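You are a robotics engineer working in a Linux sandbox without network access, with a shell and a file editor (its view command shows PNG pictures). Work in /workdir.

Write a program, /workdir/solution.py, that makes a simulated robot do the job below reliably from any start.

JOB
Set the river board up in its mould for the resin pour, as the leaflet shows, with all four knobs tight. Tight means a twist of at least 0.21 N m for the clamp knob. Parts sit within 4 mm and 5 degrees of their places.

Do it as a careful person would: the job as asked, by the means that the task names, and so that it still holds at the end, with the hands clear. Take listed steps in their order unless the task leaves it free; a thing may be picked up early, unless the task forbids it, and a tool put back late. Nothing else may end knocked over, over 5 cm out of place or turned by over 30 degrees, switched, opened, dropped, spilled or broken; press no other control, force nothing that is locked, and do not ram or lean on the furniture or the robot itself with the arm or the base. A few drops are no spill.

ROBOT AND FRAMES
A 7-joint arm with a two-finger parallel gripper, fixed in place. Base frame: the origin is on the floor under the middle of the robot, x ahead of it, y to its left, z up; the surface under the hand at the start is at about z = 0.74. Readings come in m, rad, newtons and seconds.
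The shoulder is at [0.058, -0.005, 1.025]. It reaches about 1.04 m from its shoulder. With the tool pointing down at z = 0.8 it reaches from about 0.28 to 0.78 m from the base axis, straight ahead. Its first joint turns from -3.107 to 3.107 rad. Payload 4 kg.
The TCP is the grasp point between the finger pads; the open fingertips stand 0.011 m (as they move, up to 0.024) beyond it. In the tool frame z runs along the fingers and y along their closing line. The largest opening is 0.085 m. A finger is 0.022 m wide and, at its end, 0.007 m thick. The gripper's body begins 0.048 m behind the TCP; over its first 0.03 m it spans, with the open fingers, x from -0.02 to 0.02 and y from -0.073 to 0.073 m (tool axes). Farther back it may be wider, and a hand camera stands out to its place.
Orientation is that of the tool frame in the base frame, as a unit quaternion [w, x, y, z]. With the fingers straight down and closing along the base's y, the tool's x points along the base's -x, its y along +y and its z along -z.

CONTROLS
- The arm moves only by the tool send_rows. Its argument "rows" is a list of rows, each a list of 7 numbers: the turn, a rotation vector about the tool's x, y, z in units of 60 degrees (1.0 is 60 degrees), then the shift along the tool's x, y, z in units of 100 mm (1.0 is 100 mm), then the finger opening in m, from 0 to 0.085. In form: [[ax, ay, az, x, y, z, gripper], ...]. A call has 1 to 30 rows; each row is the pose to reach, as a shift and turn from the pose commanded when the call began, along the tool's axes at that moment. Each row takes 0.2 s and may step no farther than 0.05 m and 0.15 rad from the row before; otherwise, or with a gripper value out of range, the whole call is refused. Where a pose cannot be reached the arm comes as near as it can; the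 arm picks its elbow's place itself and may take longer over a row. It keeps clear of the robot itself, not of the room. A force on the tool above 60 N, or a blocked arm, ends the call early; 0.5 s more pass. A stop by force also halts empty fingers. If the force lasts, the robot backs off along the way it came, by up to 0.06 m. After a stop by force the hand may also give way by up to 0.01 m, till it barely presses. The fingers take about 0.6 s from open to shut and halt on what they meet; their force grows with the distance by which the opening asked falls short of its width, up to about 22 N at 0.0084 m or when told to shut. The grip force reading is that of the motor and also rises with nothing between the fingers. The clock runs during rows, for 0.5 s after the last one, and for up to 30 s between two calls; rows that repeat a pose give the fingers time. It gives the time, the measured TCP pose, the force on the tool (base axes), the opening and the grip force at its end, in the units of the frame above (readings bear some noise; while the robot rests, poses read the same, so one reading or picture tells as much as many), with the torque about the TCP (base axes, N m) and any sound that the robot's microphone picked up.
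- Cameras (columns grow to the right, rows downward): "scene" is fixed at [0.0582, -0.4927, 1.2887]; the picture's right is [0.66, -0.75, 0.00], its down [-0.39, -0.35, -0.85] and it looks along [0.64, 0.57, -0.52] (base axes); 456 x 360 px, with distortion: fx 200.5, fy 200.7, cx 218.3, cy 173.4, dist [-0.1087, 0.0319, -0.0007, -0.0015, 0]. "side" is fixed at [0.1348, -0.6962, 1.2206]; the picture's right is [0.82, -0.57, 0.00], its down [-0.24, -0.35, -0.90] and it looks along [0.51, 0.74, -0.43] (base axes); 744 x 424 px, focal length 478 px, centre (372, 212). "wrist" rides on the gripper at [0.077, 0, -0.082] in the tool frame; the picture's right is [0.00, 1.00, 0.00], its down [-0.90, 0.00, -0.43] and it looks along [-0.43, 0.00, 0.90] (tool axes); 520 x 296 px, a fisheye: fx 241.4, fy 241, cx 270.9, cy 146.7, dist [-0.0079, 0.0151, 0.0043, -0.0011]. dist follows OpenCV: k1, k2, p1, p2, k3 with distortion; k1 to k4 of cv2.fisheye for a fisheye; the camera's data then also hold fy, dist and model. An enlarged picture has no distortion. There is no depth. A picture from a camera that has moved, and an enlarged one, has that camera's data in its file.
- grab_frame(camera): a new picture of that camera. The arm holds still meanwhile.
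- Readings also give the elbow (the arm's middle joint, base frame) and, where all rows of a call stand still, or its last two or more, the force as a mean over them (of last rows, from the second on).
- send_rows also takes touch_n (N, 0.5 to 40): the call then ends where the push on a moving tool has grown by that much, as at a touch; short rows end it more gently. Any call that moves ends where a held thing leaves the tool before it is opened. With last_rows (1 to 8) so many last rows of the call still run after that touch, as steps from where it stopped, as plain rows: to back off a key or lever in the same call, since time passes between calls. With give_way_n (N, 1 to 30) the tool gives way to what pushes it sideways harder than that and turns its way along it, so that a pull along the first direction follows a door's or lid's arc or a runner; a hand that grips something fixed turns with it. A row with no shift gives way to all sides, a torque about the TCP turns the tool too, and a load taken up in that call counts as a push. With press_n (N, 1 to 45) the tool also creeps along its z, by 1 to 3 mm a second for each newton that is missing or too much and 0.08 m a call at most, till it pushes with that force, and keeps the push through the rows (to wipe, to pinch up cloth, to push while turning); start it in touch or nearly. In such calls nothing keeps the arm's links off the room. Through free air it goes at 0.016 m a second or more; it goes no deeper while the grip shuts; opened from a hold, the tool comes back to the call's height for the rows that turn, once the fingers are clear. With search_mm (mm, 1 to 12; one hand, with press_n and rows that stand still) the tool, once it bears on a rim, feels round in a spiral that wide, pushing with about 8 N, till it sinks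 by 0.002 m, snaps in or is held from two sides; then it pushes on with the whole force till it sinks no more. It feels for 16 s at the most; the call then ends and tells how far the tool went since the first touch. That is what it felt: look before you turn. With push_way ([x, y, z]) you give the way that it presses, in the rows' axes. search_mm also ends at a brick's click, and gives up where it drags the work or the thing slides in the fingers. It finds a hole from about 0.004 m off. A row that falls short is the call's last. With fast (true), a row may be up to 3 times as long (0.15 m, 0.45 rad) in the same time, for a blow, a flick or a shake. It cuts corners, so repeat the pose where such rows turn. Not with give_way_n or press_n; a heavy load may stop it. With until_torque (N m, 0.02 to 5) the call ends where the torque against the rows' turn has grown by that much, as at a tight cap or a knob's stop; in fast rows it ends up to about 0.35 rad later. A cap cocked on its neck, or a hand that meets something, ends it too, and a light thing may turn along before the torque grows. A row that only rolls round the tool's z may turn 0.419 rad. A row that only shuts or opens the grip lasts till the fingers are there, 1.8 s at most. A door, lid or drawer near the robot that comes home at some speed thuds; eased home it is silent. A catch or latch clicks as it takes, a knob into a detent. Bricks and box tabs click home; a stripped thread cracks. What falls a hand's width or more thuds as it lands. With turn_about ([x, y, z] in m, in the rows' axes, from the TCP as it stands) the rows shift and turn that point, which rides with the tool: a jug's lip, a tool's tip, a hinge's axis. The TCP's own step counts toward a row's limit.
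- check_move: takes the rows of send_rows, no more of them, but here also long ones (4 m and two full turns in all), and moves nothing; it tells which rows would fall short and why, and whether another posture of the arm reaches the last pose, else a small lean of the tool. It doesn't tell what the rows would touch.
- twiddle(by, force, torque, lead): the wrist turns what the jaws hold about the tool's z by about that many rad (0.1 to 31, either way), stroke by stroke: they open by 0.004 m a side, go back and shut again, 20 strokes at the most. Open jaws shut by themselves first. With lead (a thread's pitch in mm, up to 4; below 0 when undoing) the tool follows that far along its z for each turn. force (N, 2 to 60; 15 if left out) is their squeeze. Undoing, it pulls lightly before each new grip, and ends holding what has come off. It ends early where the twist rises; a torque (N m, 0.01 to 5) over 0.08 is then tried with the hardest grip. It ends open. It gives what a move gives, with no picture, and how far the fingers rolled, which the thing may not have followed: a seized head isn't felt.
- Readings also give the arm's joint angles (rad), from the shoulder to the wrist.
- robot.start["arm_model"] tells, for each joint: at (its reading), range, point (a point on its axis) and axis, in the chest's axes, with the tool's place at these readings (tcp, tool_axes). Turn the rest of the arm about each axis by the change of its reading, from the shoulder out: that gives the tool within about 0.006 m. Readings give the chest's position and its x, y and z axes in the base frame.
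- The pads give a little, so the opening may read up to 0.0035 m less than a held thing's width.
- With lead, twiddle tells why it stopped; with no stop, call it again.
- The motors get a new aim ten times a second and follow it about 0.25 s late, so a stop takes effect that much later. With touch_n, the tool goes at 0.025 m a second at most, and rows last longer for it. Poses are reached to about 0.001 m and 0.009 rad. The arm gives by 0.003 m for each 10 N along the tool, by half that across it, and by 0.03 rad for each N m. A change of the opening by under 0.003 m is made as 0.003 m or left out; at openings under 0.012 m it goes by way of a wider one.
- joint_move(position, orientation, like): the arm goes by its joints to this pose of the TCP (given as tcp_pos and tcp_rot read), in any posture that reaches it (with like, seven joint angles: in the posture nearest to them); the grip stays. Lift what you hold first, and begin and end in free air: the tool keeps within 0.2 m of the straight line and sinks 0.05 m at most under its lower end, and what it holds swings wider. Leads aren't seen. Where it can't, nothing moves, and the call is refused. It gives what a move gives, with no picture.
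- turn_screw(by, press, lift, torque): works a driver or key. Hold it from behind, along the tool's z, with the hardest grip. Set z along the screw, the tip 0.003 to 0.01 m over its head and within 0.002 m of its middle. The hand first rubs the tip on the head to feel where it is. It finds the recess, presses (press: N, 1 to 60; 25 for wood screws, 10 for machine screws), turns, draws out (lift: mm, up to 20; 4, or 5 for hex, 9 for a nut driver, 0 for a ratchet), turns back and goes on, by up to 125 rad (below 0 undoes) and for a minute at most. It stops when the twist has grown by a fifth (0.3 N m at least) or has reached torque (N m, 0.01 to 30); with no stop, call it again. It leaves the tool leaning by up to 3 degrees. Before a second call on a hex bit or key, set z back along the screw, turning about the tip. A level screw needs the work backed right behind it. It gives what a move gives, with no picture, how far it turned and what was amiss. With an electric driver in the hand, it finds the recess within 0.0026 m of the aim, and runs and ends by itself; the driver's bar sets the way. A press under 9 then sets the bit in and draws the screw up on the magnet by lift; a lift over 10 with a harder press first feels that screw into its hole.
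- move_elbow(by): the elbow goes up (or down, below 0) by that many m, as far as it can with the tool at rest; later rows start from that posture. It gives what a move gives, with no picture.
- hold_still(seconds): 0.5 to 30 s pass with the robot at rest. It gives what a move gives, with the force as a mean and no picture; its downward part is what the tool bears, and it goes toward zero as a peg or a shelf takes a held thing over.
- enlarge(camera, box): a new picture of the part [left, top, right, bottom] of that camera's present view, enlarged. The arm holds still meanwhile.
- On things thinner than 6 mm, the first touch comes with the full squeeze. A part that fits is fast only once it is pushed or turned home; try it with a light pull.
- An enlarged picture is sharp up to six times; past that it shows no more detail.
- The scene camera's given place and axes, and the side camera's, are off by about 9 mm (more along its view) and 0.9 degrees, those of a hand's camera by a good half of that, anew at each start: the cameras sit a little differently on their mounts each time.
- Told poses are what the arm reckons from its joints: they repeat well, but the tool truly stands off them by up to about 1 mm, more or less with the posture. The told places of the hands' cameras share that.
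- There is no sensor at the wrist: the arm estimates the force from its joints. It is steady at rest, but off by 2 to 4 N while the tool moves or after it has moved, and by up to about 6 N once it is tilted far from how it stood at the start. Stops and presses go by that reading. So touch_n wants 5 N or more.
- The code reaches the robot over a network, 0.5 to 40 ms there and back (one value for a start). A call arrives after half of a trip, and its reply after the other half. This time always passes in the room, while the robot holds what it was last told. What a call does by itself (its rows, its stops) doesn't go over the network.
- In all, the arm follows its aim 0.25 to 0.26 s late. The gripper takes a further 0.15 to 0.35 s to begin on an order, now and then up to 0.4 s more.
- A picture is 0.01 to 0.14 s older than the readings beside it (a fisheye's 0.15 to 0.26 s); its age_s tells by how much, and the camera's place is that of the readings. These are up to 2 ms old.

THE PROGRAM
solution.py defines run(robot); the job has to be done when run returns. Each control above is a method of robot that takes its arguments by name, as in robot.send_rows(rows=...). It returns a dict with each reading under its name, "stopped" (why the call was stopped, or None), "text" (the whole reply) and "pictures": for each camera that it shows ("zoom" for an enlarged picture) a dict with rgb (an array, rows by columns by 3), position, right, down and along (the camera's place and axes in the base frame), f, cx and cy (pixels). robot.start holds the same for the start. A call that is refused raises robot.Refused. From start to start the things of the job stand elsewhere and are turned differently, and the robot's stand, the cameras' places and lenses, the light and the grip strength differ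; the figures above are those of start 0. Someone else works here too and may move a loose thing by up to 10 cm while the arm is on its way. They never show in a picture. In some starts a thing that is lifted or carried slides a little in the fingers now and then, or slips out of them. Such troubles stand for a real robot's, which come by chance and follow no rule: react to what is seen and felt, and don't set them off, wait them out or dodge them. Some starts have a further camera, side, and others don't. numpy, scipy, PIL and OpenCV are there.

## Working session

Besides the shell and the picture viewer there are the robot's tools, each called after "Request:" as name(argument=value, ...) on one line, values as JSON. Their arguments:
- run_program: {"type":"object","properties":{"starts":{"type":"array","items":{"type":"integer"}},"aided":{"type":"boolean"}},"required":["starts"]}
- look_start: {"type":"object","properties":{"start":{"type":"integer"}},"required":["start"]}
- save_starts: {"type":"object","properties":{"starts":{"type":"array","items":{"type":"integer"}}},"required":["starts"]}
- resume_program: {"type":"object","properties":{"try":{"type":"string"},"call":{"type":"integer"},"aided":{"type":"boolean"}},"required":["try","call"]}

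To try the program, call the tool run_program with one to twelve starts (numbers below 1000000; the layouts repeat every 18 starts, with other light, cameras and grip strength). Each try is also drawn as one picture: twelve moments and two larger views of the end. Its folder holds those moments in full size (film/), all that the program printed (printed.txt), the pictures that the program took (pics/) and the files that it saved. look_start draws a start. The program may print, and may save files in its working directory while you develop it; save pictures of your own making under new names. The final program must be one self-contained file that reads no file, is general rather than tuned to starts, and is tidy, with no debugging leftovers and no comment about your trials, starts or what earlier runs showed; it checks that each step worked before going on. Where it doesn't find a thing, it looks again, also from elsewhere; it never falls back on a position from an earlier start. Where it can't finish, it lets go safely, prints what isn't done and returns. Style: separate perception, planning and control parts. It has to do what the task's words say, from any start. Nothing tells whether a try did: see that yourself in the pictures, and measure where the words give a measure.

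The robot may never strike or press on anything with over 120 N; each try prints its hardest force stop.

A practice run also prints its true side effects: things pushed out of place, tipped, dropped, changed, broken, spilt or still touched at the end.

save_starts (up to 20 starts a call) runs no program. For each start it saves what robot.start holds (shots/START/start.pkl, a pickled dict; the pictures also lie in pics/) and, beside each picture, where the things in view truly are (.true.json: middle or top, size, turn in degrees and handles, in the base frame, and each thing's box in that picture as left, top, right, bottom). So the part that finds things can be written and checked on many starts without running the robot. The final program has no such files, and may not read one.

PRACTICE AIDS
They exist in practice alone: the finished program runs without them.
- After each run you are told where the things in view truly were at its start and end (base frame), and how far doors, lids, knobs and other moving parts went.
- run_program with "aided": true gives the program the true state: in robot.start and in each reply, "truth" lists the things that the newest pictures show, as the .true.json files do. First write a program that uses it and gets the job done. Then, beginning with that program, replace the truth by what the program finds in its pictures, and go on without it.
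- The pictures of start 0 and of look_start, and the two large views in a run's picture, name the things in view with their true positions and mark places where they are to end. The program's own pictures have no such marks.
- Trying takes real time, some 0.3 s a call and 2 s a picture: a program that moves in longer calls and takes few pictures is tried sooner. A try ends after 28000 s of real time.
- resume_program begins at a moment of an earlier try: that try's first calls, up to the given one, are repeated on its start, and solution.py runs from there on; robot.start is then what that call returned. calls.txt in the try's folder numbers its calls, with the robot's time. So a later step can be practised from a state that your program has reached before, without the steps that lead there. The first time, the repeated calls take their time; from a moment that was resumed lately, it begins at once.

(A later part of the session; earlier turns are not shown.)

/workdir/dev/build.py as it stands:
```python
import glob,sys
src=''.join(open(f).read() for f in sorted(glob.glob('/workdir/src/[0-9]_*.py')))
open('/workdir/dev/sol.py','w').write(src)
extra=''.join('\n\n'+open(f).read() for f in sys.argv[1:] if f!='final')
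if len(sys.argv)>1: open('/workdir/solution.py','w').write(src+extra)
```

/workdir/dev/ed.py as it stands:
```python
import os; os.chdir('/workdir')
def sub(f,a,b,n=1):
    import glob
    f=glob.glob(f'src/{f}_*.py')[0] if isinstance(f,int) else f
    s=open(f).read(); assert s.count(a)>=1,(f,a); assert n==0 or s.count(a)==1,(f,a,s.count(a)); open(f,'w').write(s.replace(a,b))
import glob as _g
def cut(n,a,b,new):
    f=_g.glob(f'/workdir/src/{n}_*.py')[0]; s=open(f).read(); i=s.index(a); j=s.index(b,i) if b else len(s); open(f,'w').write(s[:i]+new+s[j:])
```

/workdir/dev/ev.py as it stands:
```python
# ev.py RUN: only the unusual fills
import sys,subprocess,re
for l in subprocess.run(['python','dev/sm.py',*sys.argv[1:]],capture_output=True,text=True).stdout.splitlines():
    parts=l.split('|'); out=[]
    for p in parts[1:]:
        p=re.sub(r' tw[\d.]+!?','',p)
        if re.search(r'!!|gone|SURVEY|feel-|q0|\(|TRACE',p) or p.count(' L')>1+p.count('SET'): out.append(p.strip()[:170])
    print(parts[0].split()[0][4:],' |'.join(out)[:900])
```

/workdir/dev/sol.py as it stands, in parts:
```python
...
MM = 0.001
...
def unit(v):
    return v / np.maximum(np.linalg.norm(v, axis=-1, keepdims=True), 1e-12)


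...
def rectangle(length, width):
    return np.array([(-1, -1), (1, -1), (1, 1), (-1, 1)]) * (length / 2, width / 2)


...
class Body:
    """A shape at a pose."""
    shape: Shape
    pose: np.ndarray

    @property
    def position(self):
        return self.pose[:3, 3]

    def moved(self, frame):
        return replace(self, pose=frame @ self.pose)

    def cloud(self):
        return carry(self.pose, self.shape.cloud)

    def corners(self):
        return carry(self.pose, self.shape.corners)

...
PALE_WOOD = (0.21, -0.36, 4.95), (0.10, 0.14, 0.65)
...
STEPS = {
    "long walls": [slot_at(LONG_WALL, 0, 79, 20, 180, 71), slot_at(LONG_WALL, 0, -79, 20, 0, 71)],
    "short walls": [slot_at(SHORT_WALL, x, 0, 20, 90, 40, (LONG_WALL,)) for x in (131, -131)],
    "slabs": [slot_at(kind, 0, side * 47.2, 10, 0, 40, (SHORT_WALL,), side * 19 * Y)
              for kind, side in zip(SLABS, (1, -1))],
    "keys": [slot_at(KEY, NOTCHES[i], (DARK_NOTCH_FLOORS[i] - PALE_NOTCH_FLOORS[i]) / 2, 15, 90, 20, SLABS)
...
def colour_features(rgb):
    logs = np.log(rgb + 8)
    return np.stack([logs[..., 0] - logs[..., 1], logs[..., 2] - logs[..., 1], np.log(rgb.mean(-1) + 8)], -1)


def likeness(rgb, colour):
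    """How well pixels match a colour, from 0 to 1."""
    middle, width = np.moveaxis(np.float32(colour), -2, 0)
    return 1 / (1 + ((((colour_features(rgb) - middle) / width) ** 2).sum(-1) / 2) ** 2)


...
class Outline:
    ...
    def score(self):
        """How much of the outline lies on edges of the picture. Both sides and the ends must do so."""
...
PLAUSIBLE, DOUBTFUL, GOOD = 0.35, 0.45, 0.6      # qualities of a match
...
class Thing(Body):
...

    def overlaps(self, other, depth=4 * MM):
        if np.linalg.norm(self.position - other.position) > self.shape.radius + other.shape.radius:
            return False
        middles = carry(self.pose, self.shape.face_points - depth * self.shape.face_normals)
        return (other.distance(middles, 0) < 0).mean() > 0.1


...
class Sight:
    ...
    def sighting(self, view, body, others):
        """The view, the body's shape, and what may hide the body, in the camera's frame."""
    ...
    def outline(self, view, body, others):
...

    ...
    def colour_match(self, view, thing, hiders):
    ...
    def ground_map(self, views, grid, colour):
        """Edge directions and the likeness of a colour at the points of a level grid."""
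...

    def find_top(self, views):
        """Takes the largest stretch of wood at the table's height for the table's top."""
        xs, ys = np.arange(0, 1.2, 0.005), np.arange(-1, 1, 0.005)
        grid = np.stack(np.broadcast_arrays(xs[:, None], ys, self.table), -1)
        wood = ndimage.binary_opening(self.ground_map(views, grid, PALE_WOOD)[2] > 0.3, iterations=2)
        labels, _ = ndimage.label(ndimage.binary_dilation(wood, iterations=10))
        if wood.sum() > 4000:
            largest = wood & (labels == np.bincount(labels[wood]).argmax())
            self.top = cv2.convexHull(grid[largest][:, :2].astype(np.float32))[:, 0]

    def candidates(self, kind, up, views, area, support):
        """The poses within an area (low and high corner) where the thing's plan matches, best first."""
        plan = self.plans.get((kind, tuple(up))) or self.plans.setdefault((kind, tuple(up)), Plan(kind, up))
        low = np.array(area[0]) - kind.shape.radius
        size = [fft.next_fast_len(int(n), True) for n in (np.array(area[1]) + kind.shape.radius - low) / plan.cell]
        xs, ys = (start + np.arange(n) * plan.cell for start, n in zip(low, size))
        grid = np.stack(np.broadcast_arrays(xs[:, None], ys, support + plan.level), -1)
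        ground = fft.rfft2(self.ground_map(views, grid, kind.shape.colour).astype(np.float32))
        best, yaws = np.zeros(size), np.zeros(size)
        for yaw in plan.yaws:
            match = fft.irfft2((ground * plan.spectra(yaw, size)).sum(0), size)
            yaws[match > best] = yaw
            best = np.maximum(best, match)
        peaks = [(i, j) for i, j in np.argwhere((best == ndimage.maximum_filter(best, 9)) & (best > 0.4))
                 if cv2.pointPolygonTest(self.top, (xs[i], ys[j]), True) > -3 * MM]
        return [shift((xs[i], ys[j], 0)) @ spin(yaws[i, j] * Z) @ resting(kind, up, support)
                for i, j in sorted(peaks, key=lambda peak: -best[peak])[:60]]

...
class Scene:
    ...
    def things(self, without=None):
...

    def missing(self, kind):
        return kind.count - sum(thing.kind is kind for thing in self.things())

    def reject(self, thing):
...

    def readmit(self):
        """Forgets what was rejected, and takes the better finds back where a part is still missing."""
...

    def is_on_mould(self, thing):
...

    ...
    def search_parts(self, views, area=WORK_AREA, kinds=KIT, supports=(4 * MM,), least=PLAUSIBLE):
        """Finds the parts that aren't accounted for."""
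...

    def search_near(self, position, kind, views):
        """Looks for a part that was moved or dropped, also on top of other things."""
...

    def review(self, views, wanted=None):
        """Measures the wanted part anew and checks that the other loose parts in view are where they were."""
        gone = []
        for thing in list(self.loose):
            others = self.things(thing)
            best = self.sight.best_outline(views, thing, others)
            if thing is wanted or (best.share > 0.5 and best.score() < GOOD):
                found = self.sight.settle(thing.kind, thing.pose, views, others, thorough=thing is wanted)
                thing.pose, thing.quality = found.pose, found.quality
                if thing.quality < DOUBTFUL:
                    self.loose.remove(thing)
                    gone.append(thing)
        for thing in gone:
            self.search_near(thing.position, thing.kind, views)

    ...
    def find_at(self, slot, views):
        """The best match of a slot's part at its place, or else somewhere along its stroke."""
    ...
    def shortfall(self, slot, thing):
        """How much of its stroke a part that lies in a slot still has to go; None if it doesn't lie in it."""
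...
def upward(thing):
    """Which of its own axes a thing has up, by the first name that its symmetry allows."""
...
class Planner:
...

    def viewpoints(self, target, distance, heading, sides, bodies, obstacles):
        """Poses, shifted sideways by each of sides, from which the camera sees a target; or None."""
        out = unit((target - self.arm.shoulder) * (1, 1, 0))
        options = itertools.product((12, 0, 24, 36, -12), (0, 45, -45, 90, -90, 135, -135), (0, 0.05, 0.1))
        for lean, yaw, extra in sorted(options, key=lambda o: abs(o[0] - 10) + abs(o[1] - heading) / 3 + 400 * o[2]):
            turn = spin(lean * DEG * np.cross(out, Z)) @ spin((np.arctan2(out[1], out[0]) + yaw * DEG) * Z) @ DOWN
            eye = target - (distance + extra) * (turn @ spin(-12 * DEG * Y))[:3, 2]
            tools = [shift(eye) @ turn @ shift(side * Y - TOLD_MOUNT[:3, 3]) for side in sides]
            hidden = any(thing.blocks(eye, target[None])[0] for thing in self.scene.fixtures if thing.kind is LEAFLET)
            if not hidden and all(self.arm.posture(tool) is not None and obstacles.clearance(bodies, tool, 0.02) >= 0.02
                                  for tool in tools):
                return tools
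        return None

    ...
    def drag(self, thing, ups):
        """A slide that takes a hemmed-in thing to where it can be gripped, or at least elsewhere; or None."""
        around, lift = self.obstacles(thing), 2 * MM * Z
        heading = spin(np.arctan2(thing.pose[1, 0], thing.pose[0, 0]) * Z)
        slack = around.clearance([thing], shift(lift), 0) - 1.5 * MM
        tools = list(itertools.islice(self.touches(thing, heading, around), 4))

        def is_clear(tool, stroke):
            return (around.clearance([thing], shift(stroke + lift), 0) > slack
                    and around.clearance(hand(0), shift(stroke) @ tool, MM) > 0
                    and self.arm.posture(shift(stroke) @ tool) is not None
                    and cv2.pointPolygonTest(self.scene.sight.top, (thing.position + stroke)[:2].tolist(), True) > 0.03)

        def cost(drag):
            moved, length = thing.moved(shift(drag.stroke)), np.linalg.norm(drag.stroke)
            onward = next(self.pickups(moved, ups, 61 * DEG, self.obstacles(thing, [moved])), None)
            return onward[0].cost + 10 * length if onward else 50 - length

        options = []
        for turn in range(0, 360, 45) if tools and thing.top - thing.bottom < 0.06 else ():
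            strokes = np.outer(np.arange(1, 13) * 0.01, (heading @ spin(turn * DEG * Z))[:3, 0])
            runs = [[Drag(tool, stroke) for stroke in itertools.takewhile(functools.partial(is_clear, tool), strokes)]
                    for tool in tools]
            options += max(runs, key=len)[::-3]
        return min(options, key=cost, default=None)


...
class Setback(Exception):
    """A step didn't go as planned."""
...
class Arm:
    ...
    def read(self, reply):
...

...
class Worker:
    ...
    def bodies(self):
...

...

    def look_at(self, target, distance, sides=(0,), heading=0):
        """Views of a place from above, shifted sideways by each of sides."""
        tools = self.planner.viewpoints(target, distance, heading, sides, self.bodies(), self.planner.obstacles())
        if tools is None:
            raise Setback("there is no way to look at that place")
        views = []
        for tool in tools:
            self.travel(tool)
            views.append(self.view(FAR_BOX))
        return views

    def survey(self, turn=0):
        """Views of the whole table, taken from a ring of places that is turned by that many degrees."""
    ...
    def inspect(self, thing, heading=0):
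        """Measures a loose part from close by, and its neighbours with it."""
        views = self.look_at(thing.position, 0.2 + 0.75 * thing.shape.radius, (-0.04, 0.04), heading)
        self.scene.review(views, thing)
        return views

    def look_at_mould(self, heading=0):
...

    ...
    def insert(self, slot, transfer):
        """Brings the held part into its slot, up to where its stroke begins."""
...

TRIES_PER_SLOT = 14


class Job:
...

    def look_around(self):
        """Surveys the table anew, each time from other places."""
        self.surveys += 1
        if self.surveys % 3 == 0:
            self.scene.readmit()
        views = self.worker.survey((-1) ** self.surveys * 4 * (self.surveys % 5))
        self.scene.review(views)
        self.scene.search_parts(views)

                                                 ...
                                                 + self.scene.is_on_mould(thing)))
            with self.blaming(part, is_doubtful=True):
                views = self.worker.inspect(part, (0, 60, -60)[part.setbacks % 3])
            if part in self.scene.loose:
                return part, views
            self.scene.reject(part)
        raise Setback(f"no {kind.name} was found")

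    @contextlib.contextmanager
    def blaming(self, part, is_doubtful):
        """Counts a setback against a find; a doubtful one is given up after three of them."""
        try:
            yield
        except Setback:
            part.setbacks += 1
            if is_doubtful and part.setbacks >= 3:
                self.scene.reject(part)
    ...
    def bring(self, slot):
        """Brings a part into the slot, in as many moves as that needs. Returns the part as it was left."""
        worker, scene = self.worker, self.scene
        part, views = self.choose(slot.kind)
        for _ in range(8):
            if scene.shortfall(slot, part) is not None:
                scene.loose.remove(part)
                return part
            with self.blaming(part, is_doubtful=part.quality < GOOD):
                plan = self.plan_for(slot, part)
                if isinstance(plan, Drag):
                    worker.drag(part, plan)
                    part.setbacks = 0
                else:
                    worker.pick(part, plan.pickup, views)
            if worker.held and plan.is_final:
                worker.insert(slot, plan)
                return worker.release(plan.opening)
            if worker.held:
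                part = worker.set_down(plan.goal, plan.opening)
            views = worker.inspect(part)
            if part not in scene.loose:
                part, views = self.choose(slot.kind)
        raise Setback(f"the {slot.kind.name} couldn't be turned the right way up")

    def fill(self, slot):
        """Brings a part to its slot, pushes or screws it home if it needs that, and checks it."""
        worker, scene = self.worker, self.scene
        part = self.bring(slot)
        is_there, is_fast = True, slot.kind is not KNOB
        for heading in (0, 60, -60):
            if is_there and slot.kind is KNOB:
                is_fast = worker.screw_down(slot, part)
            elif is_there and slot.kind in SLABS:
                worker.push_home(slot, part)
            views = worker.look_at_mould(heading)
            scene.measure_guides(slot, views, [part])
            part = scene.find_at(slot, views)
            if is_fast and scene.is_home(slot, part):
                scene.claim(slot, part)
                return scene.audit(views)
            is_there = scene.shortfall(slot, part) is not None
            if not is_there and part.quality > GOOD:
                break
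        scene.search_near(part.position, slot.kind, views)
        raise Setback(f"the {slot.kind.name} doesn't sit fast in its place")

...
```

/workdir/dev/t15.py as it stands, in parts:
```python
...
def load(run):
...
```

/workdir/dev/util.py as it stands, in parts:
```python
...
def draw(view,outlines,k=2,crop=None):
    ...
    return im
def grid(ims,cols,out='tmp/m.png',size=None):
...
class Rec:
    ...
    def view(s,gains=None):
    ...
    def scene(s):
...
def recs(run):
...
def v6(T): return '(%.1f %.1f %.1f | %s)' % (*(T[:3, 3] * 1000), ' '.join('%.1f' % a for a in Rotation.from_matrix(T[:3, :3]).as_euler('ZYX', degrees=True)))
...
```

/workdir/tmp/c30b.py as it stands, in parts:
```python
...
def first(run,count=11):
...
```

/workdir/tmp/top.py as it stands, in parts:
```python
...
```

View /workdir/tmp/m.png

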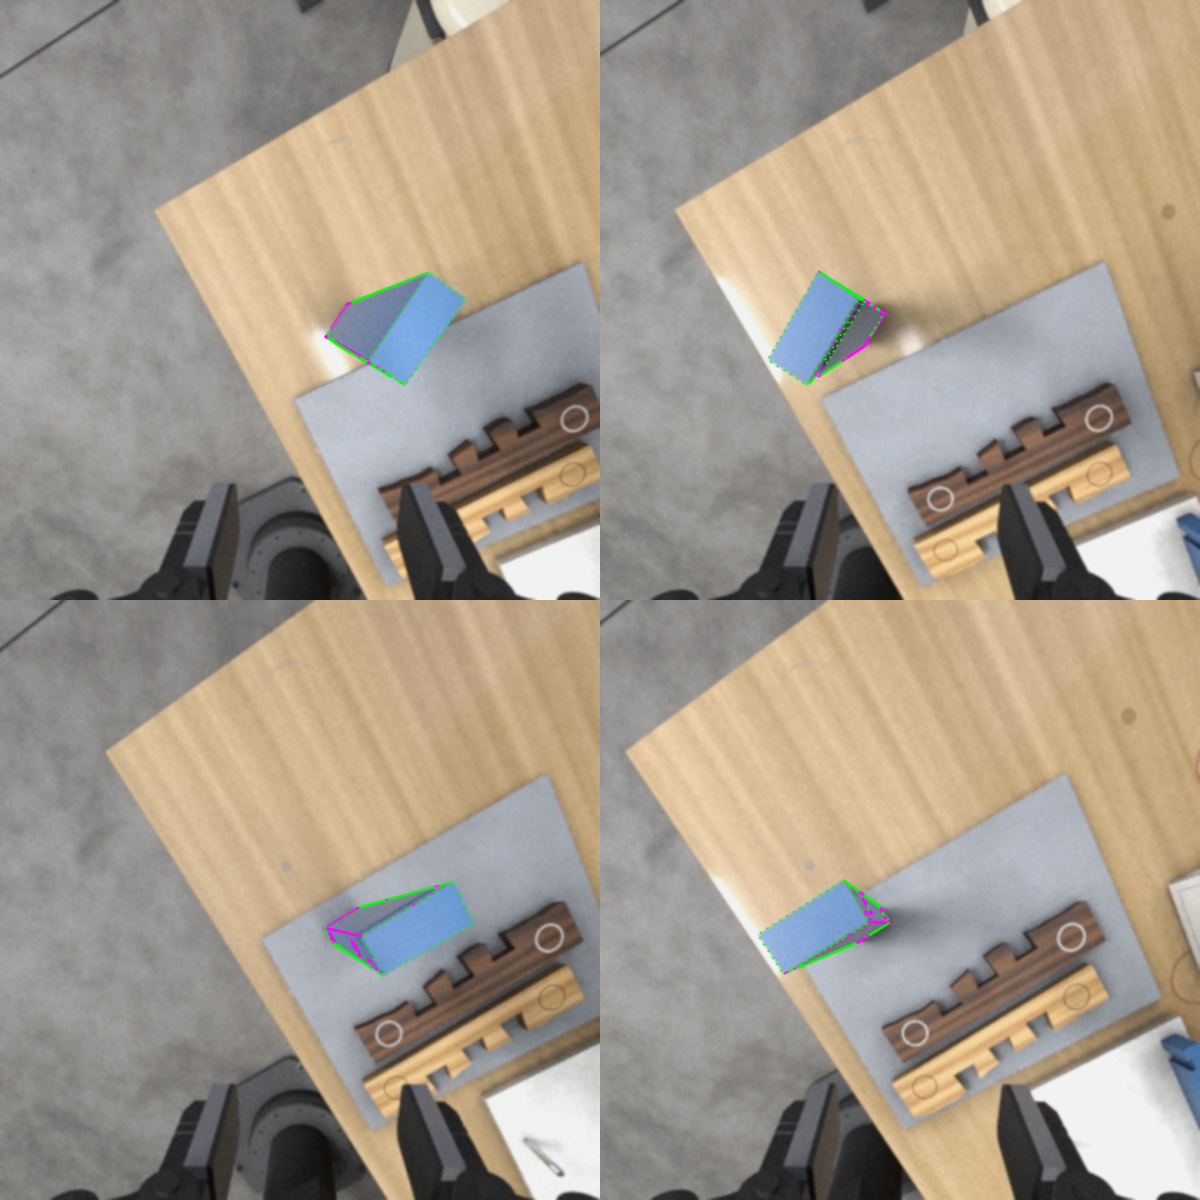

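```bash
cd /workdir && n=$(grep -n 'fill \[slot bar' runs/027_start31/log.txt | head -1 | cut -d: -f1); tail -n +$((n-12)) runs/027_start31/log.txt | grep -v ' \. ' | cut -c1-230 | head -50
```

```text
 493  829.5    > lower [(390.5 324.4 809.4 | -14.1 -0.1 -180.0) 0.0200] 
 495  833.9    < lower  -> -0.0008 
 495  833.9   > release [0.0296] 
 497  836.3   > look_at_mould [0] 
 503  842.1   < find_at slot pad[-95. -47.] -> pad(390.3 323.9 790.3 | -89.1 -0.1 -0.1)q0.39 
 503  842.1   < find_at slot pad[-95. -47.] -> pad(390.3 323.9 790.3 | -89.1 -0.1 -0.1)q0.39 
 503  842.1  > fill [slot bar[95.  0.]] 
 503  842.1   > inspect [bar(459.5 -32.2 756.5 | 0.0 0.0 0.1)q0.74 0] 
 509  848.1    review [v506 v509] bar(459.5 -32.5 757.8 | 0.1 0.0 -0.0)q0.60 gone [] 1.1s
 509  848.1   < transfer bar(459.5 -32.5 757.8 | 0.1 0.0 -0.0)q0.60 -> transfer[pickup[(0.0 0.0 19.1 | 0.0 0.0 180.0) w21.4 b13 o43.4 c0.62] goal(439.0 136.1 808.2 | 0.7 0.0 0.0) o31.4 c0.62] 
 509  848.1   > pick [bar(459.5 -32.5 757.8 | 0.1 0.0 -0.0)q0.60 pickup[(0.0 0.0 19.1 | 0.0 0.0 180.0) w21.4 b13 o43.4 c0.62] [v506 v509]] 
 518  860.4   > insert [slot bar[95.  0.] transfer[pickup[(0.0 0.0 19.1 | 0.0 0.0 180.0) w21.4 b13 o43.4 c0.62] goal(439.0 136.1 808.2 | 0.7 0.0 0.0) o31.4 c0.62]] 
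 521  863.4    < in_hand  -> bar(-0.5 -0.0 19.4 | 0.1 0.1 180.0)q0.83 
 521  863.4    moved 0.2 -0.0 0.8 -0.0 -0.2 0.1 0.83
 522  864.5    > lower [(439.3 135.2 827.6 | 1.1 0.1 -180.0) 0.0310] 
 524  868.0    < lower  -> 0.0097 
 527  880.3    < in_hand  -> bar(-0.5 -0.0 18.1 | -0.1 -6.5 180.0)q0.87 1.2s
 527  880.3    moved 0.1 0.0 -1.3 -0.0 -6.6 -0.2 0.87
 527  880.3   > release [0.0314] 
 529  884.3   > look_at_mould [0] 
 535  889.5   < find_at slot bar[95.  0.] -> bar(439.0 134.8 808.2 | 0.9 -0.1 -0.2)q0.66 
 535  889.5   < find_at slot pad[-95. -47.] -> pad(390.5 323.5 790.9 | -89.0 -0.1 -0.1)q0.32 
 535  889.5   < search pad -> [pad(390.2 323.2 791.1 | -7.5 3.4 -3.8)q0.41] 18.3s
 535  889.5  > fill [slot pad[-95. -47.]] 
 535  889.5   > survey [-4] 
 558  940.3   < search knob -> [knob(217.5 -246.7 754.5 | 50.2 -90.0 5.7)q0.44] 13.9s
 558  940.3   review [v538 v542 v546 v549 v552 v555 v558] None gone [knob(217.4 -246.7 754.5 | 53.2 -90.0 2.8)q0.44] 15.5s
 558  940.3   < search pad -> [] 8.8s
 558  940.3   < search knob -> [knob(217.5 -246.9 754.5 | 49.6 -90.0 6.9)q0.44] 18.0s
 558  940.3   > survey [8] 
 579  996.0   review [v561 v564 v567 v570 v573 v576 v579] None gone [] 1.2s
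 579  996.0   < search pad -> [] 9.8s
 579  996.0   > survey [-12] 
 602 1036.5   review [v582 v586 v590 v593 v596 v599 v602] None gone [] 2.0s
 602 1036.5   < search pad -> [] 8.2s
 602 1036.5   > survey [16] 
 623 1070.3   review [v605 v608 v611 v614 v617 v620 v623] None gone [] 1.3s
 623 1070.3   < search pad -> [] 11.4s
 623 1070.3   > survey [0] 
 646 1113.4   review [v626 v630 v634 v637 v640 v643 v646] None gone [] 1.5s
 646 1113.4   < search pad -> [] 11.3s
 646 1113.4   > survey [4] 
 667 1152.5   review [v649 v652 v655 v658 v661 v664 v667] None gone [] 1.2s
 667 1152.5   < search pad -> [] 10.2s
 667 1152.5  ! fill no pad was found
 667 1152.5  > recover [] 
 667 1152.5  > fill [slot pad[-95. -47.]] 
 667 1152.5   > survey [-8] 
 690 1192.8   review [v670 v674 v678 v681 v684 v687 v690] None gone [] 1.4s
 690 1192.8   < search pad -> [] 10.2s
```

```bash
cd /workdir && cat > tmp/d31b.py <<'E'
import sys; sys.path.insert(0,'dev')
from util import *
R=recs('027_start31'); ims=[]
for ns in ((500,503),(532,535)):
    sc=R[ns[0]].scene(); V=[R[n].view() for n in ns]
    slot=STEPS['pads'][3]
    f=sc.find_at(slot,V)
    print(v6(f.pose),f.quality,V[0].image.mean((0,1)))
    for v in V:
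        ot=[t for t in sc.things() if np.linalg.norm(t.position-f.position)>0.005]
        o=sc.sight.outline(v,f,ot); print(o.share,o.score(),sc.sight.colour_match(v,f,sc.sight.sighting(v,f,ot)[2]))
        im=draw(v,[o],3); c=(o.pixels.mean(0)*3).astype(int); raw=draw(v,[],3)
        p=o.pixels.mean(0).astype(int); print(v.image[p[1],p[0]], colour_features(v.image[p[1],p[0]]))
        ims+= [im[c[1]-150:c[1]+150,c[0]-150:c[0]+150], raw[c[1]-150:c[1]+150,c[0]-150:c[0]+150]]
grid(ims,4)
E
python tmp/d31b.py
```

```text
(390.3 323.9 790.3 | -89.2 -0.1 -0.1) 0.3903092987795015 [172.316 166.273 160.47 ]
1.0 0.4802215286551037 0.36911133
[249.336 232.134 124.408] [ 0.069 -0.595  5.347]
1.0 0.4755335584005806 0.4336182
[249.483 248.612 154.004] [ 0.003 -0.46   5.418]
(390.5 323.5 790.9 | -89.0 -0.1 -0.1) 0.31655139875054145 [185.105 179.692 174.242]
1.0 0.4880174563724426 0.26924568
[248.953 249.473 136.498] [-0.002 -0.578  5.392]
1.0 0.4472191909171422 0.42994136
[249.173 249.501 158.27 ] [-0.001 -0.437  5.425]
```

View /workdir/tmp/m.png

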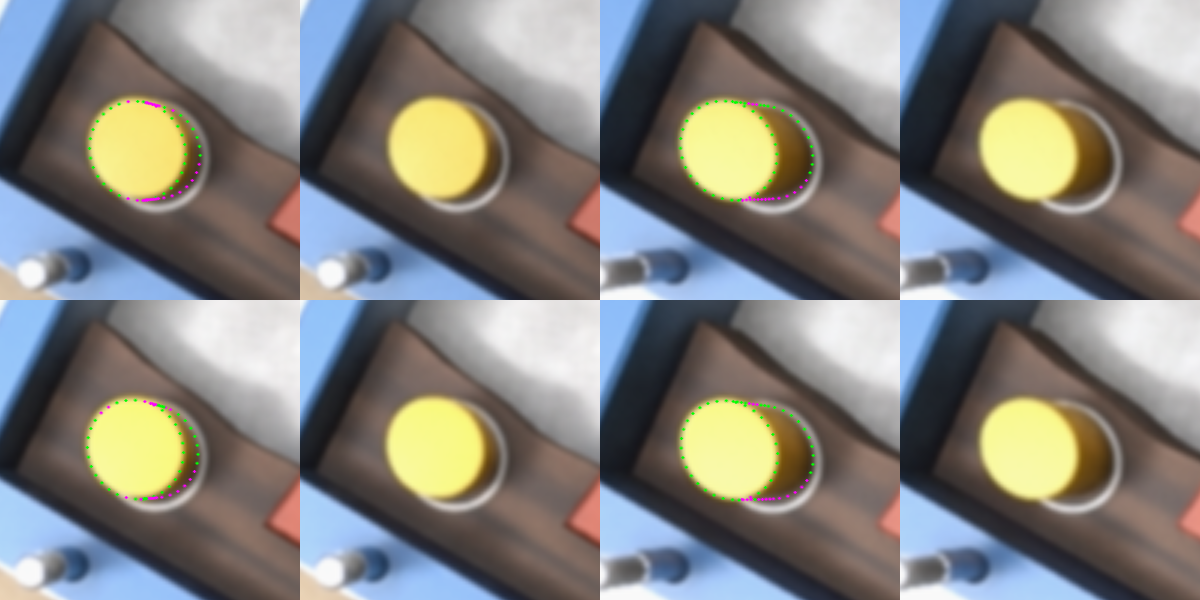

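```bash
cd /workdir && cp -r src tmp/src_027 && cat > tmp/e1.py <<'E'
import sys; sys.path.insert(0,'dev')
from ed import *
sub(3, '''    """How well pixels match a colour, from 0 to 1."""
    middle, width = np.moveaxis(np.float32(colour), -2, 0)
    return 1 / (1 + ((((colour_features(rgb) - middle) / width) ** 2).sum(-1) / 2) ** 2)
''','''    """How well pixels match a colour, from 0 to 1. Very bright ones may have been bleached by glare."""
    middle, width = np.moveaxis(np.float32(colour), -2, 0)
    plain = colour_features(rgb)
    restored = plain.copy()
    restored[..., :2] /= np.clip((np.log(255 + 8) - plain[..., 2:]) / 0.35, 0.5, 1)
    miss = np.minimum(*((((features - middle) / width) ** 2).sum(-1) for features in (plain, restored)))
    return 1 / (1 + (miss / 2) ** 2)
''')
cut(4, '    def find_top(self, views):', '    def candidates(', '''    def find_top(self, views):
        """Takes the largest stretch of wood at the table's height for the table's top, which is a rectangle."""
        xs, ys = np.arange(0, 1.2, 0.005), np.arange(-1, 1, 0.005)
        grid = np.stack(np.broadcast_arrays(xs[:, None], ys, self.table), -1)
        wood = ndimage.binary_opening(self.ground_map(views, grid, PALE_WOOD)[2] > 0.2, iterations=2)
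        labels, _ = ndimage.label(ndimage.binary_dilation(wood, iterations=10))
        if wood.sum() > 4000:
            largest = wood & (labels == np.bincount(labels[wood]).argmax())
            hull = cv2.convexHull(grid[largest][:, :2].astype(np.float32))[:, 0] @ (1, 1j)
            way = np.exp(1j * np.angle(max(hull - np.roll(hull, 1), key=abs)))
            xs, ys = ((part.min(), part.max()) for part in ((hull / way).real, (hull / way).imag))
            corners = way * np.array([complex(xs[i], ys[j]) for i, j in ((0, 0), (1, 0), (1, 1), (0, 1))])
            self.top = np.float32([corners.real, corners.imag]).T.copy()

''')
E
python tmp/e1.py; python tmp/d31b.py; python tmp/top.py 027_start63 027_start31 027_start48 027_start37 027_start50 027_start70 027_start54 027_start43 027_start49 021_start27 021_start45 021_start52 021_start21 021_start26 021_start33 021_start35 018_start32 018_start34
```

```text
(390.4 323.9 790.4 | -89.2 -0.1 -0.1) 0.6219143026271428 [172.316 166.273 160.47 ]
1.0 0.5800602450669486 0.8591928
[249.336 232.134 124.408] [ 0.069 -0.595  5.347]
1.0 0.6637683601873368 0.66089416
[249.483 248.612 154.004] [ 0.003 -0.46   5.418]
(390.6 323.6 790.8 | -89.0 -0.1 -0.1) 0.6451808504046703 [185.105 179.692 174.242]
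1.0 0.647071183339549 0.6718991
[248.953 249.473 136.498] [-0.002 -0.578  5.392]
1.0 0.6432905174697916 0.6362131
[249.246 249.501 157.378] [-0.001 -0.443  5.424]
```

View /workdir/tmp/m.png

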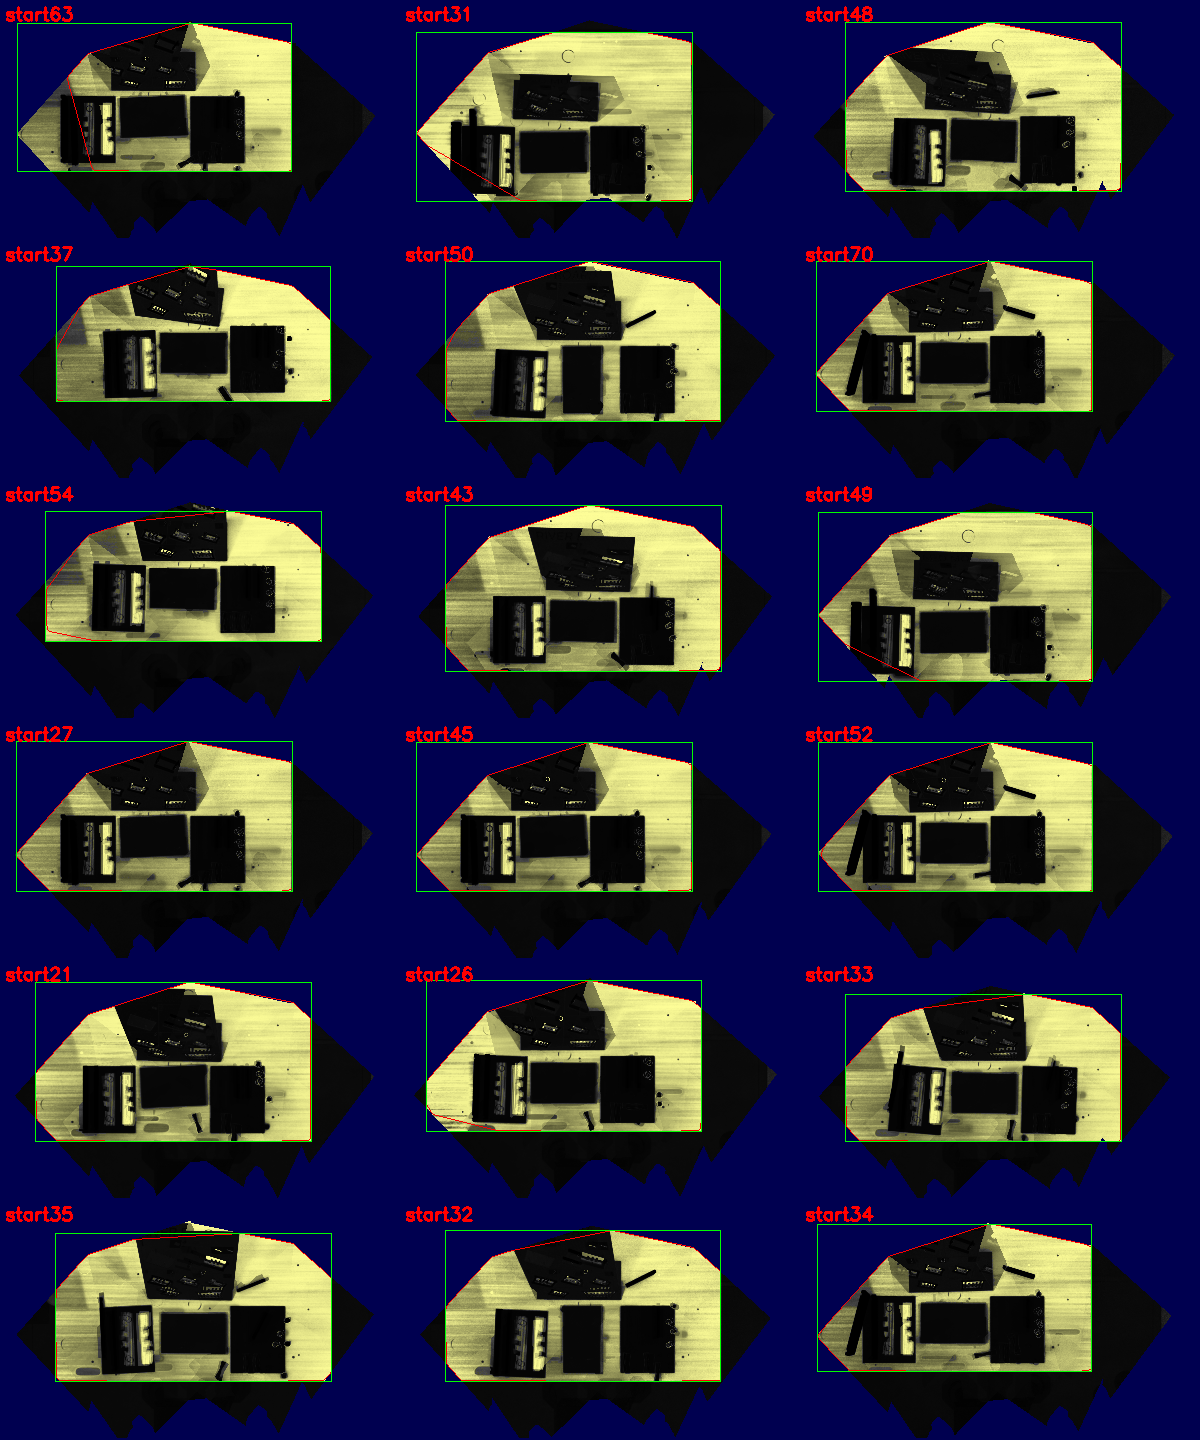

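```bash
cd /workdir && cat > tmp/top2.py <<'E'
import sys; sys.path.insert(0,'dev')
from util import *
for run in sorted(glob.glob('runs/0[12][178]_start*')):
    run=run[5:]
    if not os.path.exists(f'runs/{run}/log.pkl'): continue
    f=open(f'runs/{run}/log.pkl','rb'); L=[]
    try:
        for _ in range(10): L.append(Rec(pickle.load(f)))
        sc=L[9].scene(); g=L[9].d['gains']; V=[r.view(g) for r in L[:7]]
    except Exception as e: continue
    xs, ys = np.arange(0, 1.2, 0.005), np.arange(-1, 1, 0.005)
    grid_ = np.stack(np.broadcast_arrays(xs[:, None], ys, sc.sight.table), -1)
    wood = ndimage.binary_opening(sc.sight.ground_map(V, grid_, PALE_WOOD)[2] > 0.2, iterations=2)
    labels, _ = ndimage.label(ndimage.binary_dilation(wood, iterations=10))
    largest = wood & (labels == np.bincount(labels[wood]).argmax())
    r=cv2.minAreaRect(grid_[largest][:, :2].astype(np.float32)); b=cv2.boxPoints(r)
    print(run, round(r[2],1), b.min(0), b.max(0), end=' || ')
E
python tmp/top2.py | fold -w 200
```

```text
011_start0 89.7 [ 0.387 -0.611] [1.041 0.757] || 017_start12 0.0 [ 0.24 -0.61] [1.085 0.77 ] || 017_start17 0.0 [ 0.29 -0.66] [1.02 0.72] || 017_start3 90.0 [ 0.29 -0.56] [1.09 0.82] || 017_start7 0.0
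 [ 0.24 -0.61] [1.085 0.77 ] || 018_start19 0.0 [ 0.39 -0.66] [1.045 0.72 ] || 018_start20 90.0 [ 0.29 -0.56] [1.09  0.815] || 018_start22 90.0 [ 0.29 -0.51] [1.07  0.865] || 018_start23 0.0 [ 0.29 -0
.56] [1.09  0.815] || 018_start24 90.0 [ 0.24 -0.61] [1.085 0.765] || 018_start26 90.0 [ 0.34 -0.51] [1.095 0.865] || 018_start27 90.0 [ 0.34 -0.46] [1.09  0.915] || 018_start28 90.0 [ 0.19 -0.61] [1.
035 0.765] || 018_start29 90.0 [ 0.24 -0.56] [1.085 0.82 ] || 018_start31 0.0 [ 0.19 -0.46] [1.035 0.92 ] || 018_start32 0.0 [ 0.29  -0.605] [1.045 0.77 ] || 018_start34 90.0 [ 0.34  -0.455] [1.075 0.
91 ] || 021_start21 90.0 [ 0.29 -0.56] [1.085 0.82 ] || 021_start25 90.0 [ 0.24  -0.605] [1.085 0.77 ] || 021_start26 90.0 [ 0.34 -0.51] [1.095 0.865] || 021_start27 90.0 [ 0.34 -0.46] [1.09  0.915] |
| 021_start30 90.0 [ 0.24  -0.605] [1.085 0.765] || 021_start31 90.0 [ 0.19 -0.46] [1.035 0.92 ] || 021_start33 90.0 [ 0.29 -0.61] [1.025 0.77 ] || 021_start35 90.0 [ 0.29 -0.66] [1.03 0.72] || 021_st
art36 90.0 [ 0.39  -0.605] [1.035 0.77 ] || 021_start45 90.0 [ 0.34 -0.46] [1.085 0.915] || 021_start49 90.0 [ 0.19 -0.46] [1.04  0.905] || 021_start52 0.0 [ 0.34 -0.46] [1.085 0.905] || 027_start25 0
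.0 [ 0.24 -0.61] [1.09 0.77] || 027_start30 90.0 [ 0.24  -0.605] [1.085 0.77 ] || 027_start31 0.0 [ 0.19 -0.46] [1.035 0.915] || 027_start37 90.0 [ 0.39  -0.655] [1.065 0.715] || 027_start43 90.0 [ 0.
24 -0.61] [1.07 0.77] || 027_start48 0.0 [ 0.24 -0.61] [1.085 0.77 ] || 027_start49 90.0 [ 0.19 -0.46] [1.035 0.905] || 027_start50 90.0 [ 0.29  -0.605] [1.09 0.77] || 027_start54 90.0 [ 0.39 -0.61] [
1.04 0.77] || 027_start63 90.0 [ 0.34  -0.455] [1.08 0.91] || 027_start67 -0.0 [ 0.19 -0.46] [1.035 0.92 ] || 027_start70 90.0 [ 0.34 -0.46] [1.09  0.915] || 
```

```bash
cd /workdir && cat > tmp/e2.py <<'E'
import sys; sys.path.insert(0,'dev')
from ed import *
cut(4, '            hull = cv2.convexHull(grid[largest]', '    def candidates(', '''            self.top = cv2.boxPoints(cv2.minAreaRect(grid[largest][:, :2].astype(np.float32)))

''')
sub(4, '''    def overlaps(self, other, depth=4 * MM):''', '''    @property
    def is_on_end(self):
        return self.top - self.bottom > 0.06

    def overlaps(self, other, depth=4 * MM):''')
sub(4, '''                if thing.quality < DOUBTFUL:
                    self.loose.remove(thing)''', '''                if thing.quality < (DOUBTFUL / 2 if thing.is_on_end else DOUBTFUL):      # end-on, little of it shows
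                    self.loose.remove(thing)''')
sub(5, 'if tools and thing.top - thing.bottom < 0.06 else ()', 'if tools and not thing.is_on_end else ()')
sub(5, '''    def viewpoints(self, target, distance, heading, sides, bodies, obstacles):
        """Poses, shifted sideways by each of sides, from which the camera sees a target; or None."""
        out = unit((target - self.arm.shoulder) * (1, 1, 0))
        options = itertools.product((12, 0, 24, 36, -12), (0, 45, -45, 90, -90, 135, -135), (0, 0.05, 0.1))
        for lean, yaw, extra in sorted(options, key=lambda o: abs(o[0] - 10) + abs(o[1] - heading) / 3 + 400 * o[2]):
''', '''    def viewpoints(self, target, distance, sides, heading, slant, bodies):
        """Poses, shifted sideways by each of sides, from which the camera sees a target; or None.
        The tool is turned by about heading and leans outwards by about slant (degrees)."""
        out, obstacles = unit((target - self.arm.shoulder) * (1, 1, 0)), self.obstacles()
        options = itertools.product((12, 0, 24, 36, -12), (0, 45, -45, 90, -90, 135, -135), (0, 0.05, 0.1))
        for lean, yaw, extra in sorted(options, key=lambda o: abs(o[0] - slant) + abs(o[1] - heading) / 3 + 400 * o[2]):
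''')
sub(6, '''    def look_at(self, target, distance, sides=(0,), heading=0):''', '''    def look_at(self, target, distance, sides=(0,), heading=0, slant=10):''')
sub(6, 'self.planner.viewpoints(target, distance, heading, sides, self.bodies(), self.planner.obstacles())', 'self.planner.viewpoints(target, distance, sides, heading, slant, self.bodies())')
sub(6, '''        views = self.look_at(thing.position, 0.2 + 0.75 * thing.shape.radius, (-0.04, 0.04), heading)
''', '''        distance, slant = 0.2 + 0.75 * thing.shape.radius, 36 if thing.is_on_end else 10
        views = self.look_at(thing.position, distance, (-0.04, 0.04), heading, slant)
''')
cut(7, '    def look_around(self):', '    @contextlib.contextmanager', '''    def look_around(self, slot):
        """Looks for a part anew, each time from other places: all over the table, and then on the mould."""
        worker, scene = self.worker, self.scene
        self.surveys += 1
        if self.surveys % 3 == 0:
            scene.readmit()
        views = worker.survey((-1) ** self.surveys * 4 * (self.surveys % 5))
        scene.review(views)
        scene.search_parts(views)
        if not scene.loose_of(slot.kind):
            views = worker.look_at_mould(HEADINGS[self.surveys % 3])
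            part = scene.find_at(slot, views)
            if scene.shortfall(slot, part) is None:
                scene.search_near(scene.base.position, slot.kind, views)
            else:
                scene.loose.append(part)

    def choose(self, slot):
        """A loose part for a slot, as measured from close by, and the views that show it.
        One that lies on the mould is in the way, so it goes first."""
        scene = self.scene
        for _ in range(6):
            if not scene.loose_of(slot.kind):
                self.look_around(slot)
                continue
            part = max(scene.loose_of(slot.kind), key=lambda thing: (
                thing.quality + 0.3 * upward(thing)[2] - 0.2 * thing.setbacks + scene.is_on_mould(thing)))
            if scene.shortfall(slot, part) is not None:
                return part, []
            with self.blaming(part, is_doubtful=True):
                views = self.worker.inspect(part, HEADINGS[part.setbacks % 3])
            if part in scene.loose:
                return part, views
            scene.reject(part)
        raise Setback(f"no {slot.kind.name} was found")

''')
sub(7, 'TRIES_PER_SLOT = 14\n', 'TRIES_PER_SLOT = 14\nHEADINGS = (0, 60, -60)              # how the hand is turned for a first look, and for further ones\n')
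s=open('src/7_job.py').read().replace('self.choose(slot.kind)','self.choose(slot)').replace('for heading in (0, 60, -60):','for heading in HEADINGS:'); open('src/7_job.py','w').write(s)
sub(4, '''    def missing(self, kind):''', '''    def loose_of(self, kind):
        return [thing for thing in self.loose if thing.kind is kind]

    def missing(self, kind):''')
E
python tmp/e2.py; grep -n "viewpoints" src/* dev/*.py | grep -v sol.py; python dev/ev.py 027 | fold -w 220 | cut -c1-220 | grep -v '^start63' | head -70
```

```text
src/5_planning.py:185:    """Chooses grasps, places, viewpoints and routes among the things of the scene."""
src/5_planning.py:231:    def viewpoints(self, target, distance, sides, heading, slant, bodies):
src/6_control.py:181:        tools = self.planner.viewpoints(target, distance, sides, heading, slant, self.bodies())
dev/t9.py:19:        if P.viewpoints(part.position,0.2+.75*part.shape.radius,0,(-.04,.04),hand(.085),P.obstacles()) is None: line+=' NOVIEW'
start25 60 long h78 L56 feel- h85 c |93 short h112 L3 feel- h119(-2.6 4.9 p1) c |230 key h247 L1 c258 q0.58 |320 pad !!fill the pad isn't where it was |332 pad gone338 h349 L0 c |418 pad SURVEY h459 L0 c
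start30 148 pale !!fill the pale slab isn't where it was |158 pale gone164 h182 L1 c |293 key gone299 h310 L0 c |321 pad h338q0.49 L0 c c |349 pad gone356 h367q0.48 L0 c c |605 knob SURVEY h644 L-1 c c |686 knob SET h705
(-1.0 -1.3 p0) L-0 h728 L-1 c
start31 29 long h48 L51 feel+ h55(0.3 0.8 p-5) c |63 long SET h81 L1 gone95 SET h110 L-0 h134 L54 feel+ h141(-0.1 1.7 p-3) c |149 short gone155 h166 L-1 c |278 key h295 L20 feel- h301(-2.4 0.8 p-2)q0.49 c |309 key h326(-
0.9 2.1 p-2) L-1 c |453 pad SET h471(-2.1 3.0 p2) L-4 h492 L-1 c503 q0.39 c503 q0.39 |503 bar h521 L10 feel+ h527(0.1 -1.3 p-7) c c535 q0.32 |535 pad SURVEY gone558 SURVEY SURVEY SURVEY SURVEY SURVEY !!fill no pad was fo
und |667 pad SURVEY SURVEY SURVEY SURVEY SURVEY gone778 SURVEY !!fill no pad was found |801 pad SURVEY gone824 SURVEY SURVEY SURVEY SURVEY SURVEY !!fill no pad was found |935 pad SURVEY gone958 SURVEY SURVEY SURVEY SURVE
Y SURVEY !!fill no pad was found |1067 pad SURVEY SURVEY SURVEY SURVEY SURVEY SURVEY !!fill no pad was found |1198 pad SURVEY SURVEY SURVEY SURVEY SURVEY SURVEY !!fill no pad was found |1330 pad SURVEY gone1353 SURVEY SU
RVEY SURVEY SURVEY SURVEY !!
start37 276 key SET h295 L1 SET h319 L-0 h341 L3 feel- h348(0.4 1.5 p0) c |440 pad gone446 SET h458(-3.2 1.1 p-2) L-2 SET h481(-0.8 1.2 p2) L0 h505 L1 c |516 bar h533 L10 feel+ h539(0.3 -1.3 p-3) c |547 bar h564 L10 feel
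+ h571(0.1 -1.2 p-6) c |696 knob SURVEY SET h735 L0 h758 L-0 c
start43 89 short h106(-0.5 -1.5 p-2) L1 c |247 key gone253 h264 L0 c |275 key h292 L-0 c !!fill the key doesn't sit fast in its place |303 key c !!fill the key doesn't sit fast in its place |440 bar !!fill the bar isn't 
where it was |450 bar gone456 h474 L12 feel+ h480 c
start48 31 long !!fill the long wall slipped out of the fingers |59 long !!fill the long wall slipped out of the fingers |117 long SURVEY SET h156 L0 SET h181 L0 !!fill the long wall slipped out of the fingers |214 long 
SET h232 L0 gone244 SURVEY SURVEY SURVEY SURVEY SURVEY SURVEY gone376 !!fill no long wall was found |376 long SURVEY gone397 SURVEY SURVEY SURVEY SURVEY SURVEY gone510 !!fill no long wall was found |510 long SURVEY SURVE
Y SURVEY SURVEY gone598 SURVEY gone619 SURVEY !!fill no long wall was found |642 long SURVEY SURVEY SURVEY SURVEY SURVEY SURVEY !!fill no long wall was found |774 long SURVEY SURVEY gone818 SURVEY gone840 SURVEY SURVEY S
URVEY !!fill no long wall was found |909 long SURVEY SURVEY SURVEY gone975 SURVEY SURVEY SURVEY gone1042 !!fill no long wall was found |1042 long SURVEY gone1064 SURVEY SURVEY SURVEY SURVEY SURVEY !!fill no long wall was
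 found |1177 long SURVEY SUR
start49 31 long !!fill the long wall slipped out of the fingers |61 long SET h80(-6.3 2.8 p-4) L2 SET h104(1.3 0.8 p0) L2 h126 L1 c |348 key h365 L20 feel+ h371q0.44 c |407 key h424(6.4 17.5 p4) L1 c |436 pad !!fill the 
pad isn't where it was |447 pad gone453 h464 L0 c |531 pad SET h550(-0.8 -1.5 p-0) L1 h572 L0 c584 q0.59 |760 knob SET h781 L0 h803 L-1 c825 q0.48
start50 30 long h49 L59 feel+ h56(-0.1 3.4 p-5) c |64 long h81 L57 feel- h87 c |228 key !!fill the key isn't where it was |238 key gone244 h255 L0 c |296 key h313 L0 c324 q0.58 |440 bar h458 L23 feel+ h464(-0.2 -1.6 p3) 
h468 L11 feel+ h474(-0.1 -0.4 p3) h478 L18 feel+ h484 h488 L32 feel+ h494(-1.4 -2.9 p3) !!fill the bar didn't go in SET h498 L-2
start54 59 long h77 L57 feel+ h83(-0.2 -0.1 p-5) c |420 bar h437 L10 feel+ h443(-0.4 -1.7 p-4) c |451 bar h468 L9 feel+ h475(0.2 -1.6 p4) h479 L1 c
URVEY !!fill no long wall was found |346 long SURVEY SURVEY SURVEY gone417 SURVEY SURVEY !!fill no long wall was found |460 long SURVEY gone490 SURVEY SURVEY gone539 SURVEY !!fill no long wall was found |561 long SURVEY 
SURVEY SURVEY SURVEY SURVEY gone678 !!fill no long wall was found |678 long SURVEY SURVEY SURVEY gone750 SURVEY SURVEY !!fill no long wall was found |794 long SURVEY gone823 SURVEY SURVEY SURVEY SURVEY !!fill no long wal
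l was found |912 long gone918 SURVEY SURVEY gone970 SURVEY SURVEY !!fill no long wall was found |1015 long SURVEY gone1044 SURVEY SURVEY SURVEY gone1117 !!fill no long wall was found |1117 long SURVEY SURVEY SURVEY SURVE
Y gone1213 SURVEY !!fill no 
start67 61 long SET h79(2.2 3.0 p2) L2 SET !!fill the long wall slipped out of the fingers |115 long SET h132 L1 SET h155 L1 SET h179 L-0 h203(0.7 4.6 p0) L58 feel+ h210 c |218 short h235(-0.7 0.6 p-5) L26 feel+ h241(12.
1 1.7 p8) h245(-10.9 -0.6 p5) L-0 c |530 pad SET h549(-1.0 -1.7 p-0) L2 h573 L0 c c |683 knob h701(-0.8 -1.3 p0) L0 c |721 knob h739(-0.9 -1.4 p0) L-0 c |763 knob SET h783 L1 h805 L-0 c827 q0.55
start70 94 short h112 L39 feel+ h119(0.1 0.3 p-7) h123 L-1 c |235 key h252 L20 feel+ h258q0.41 c |266 key h283(-0.9 1.8 p-2) L-1 c |464 bar h481 L10 feel+ h487(0.1 -0.6 p4) c
```

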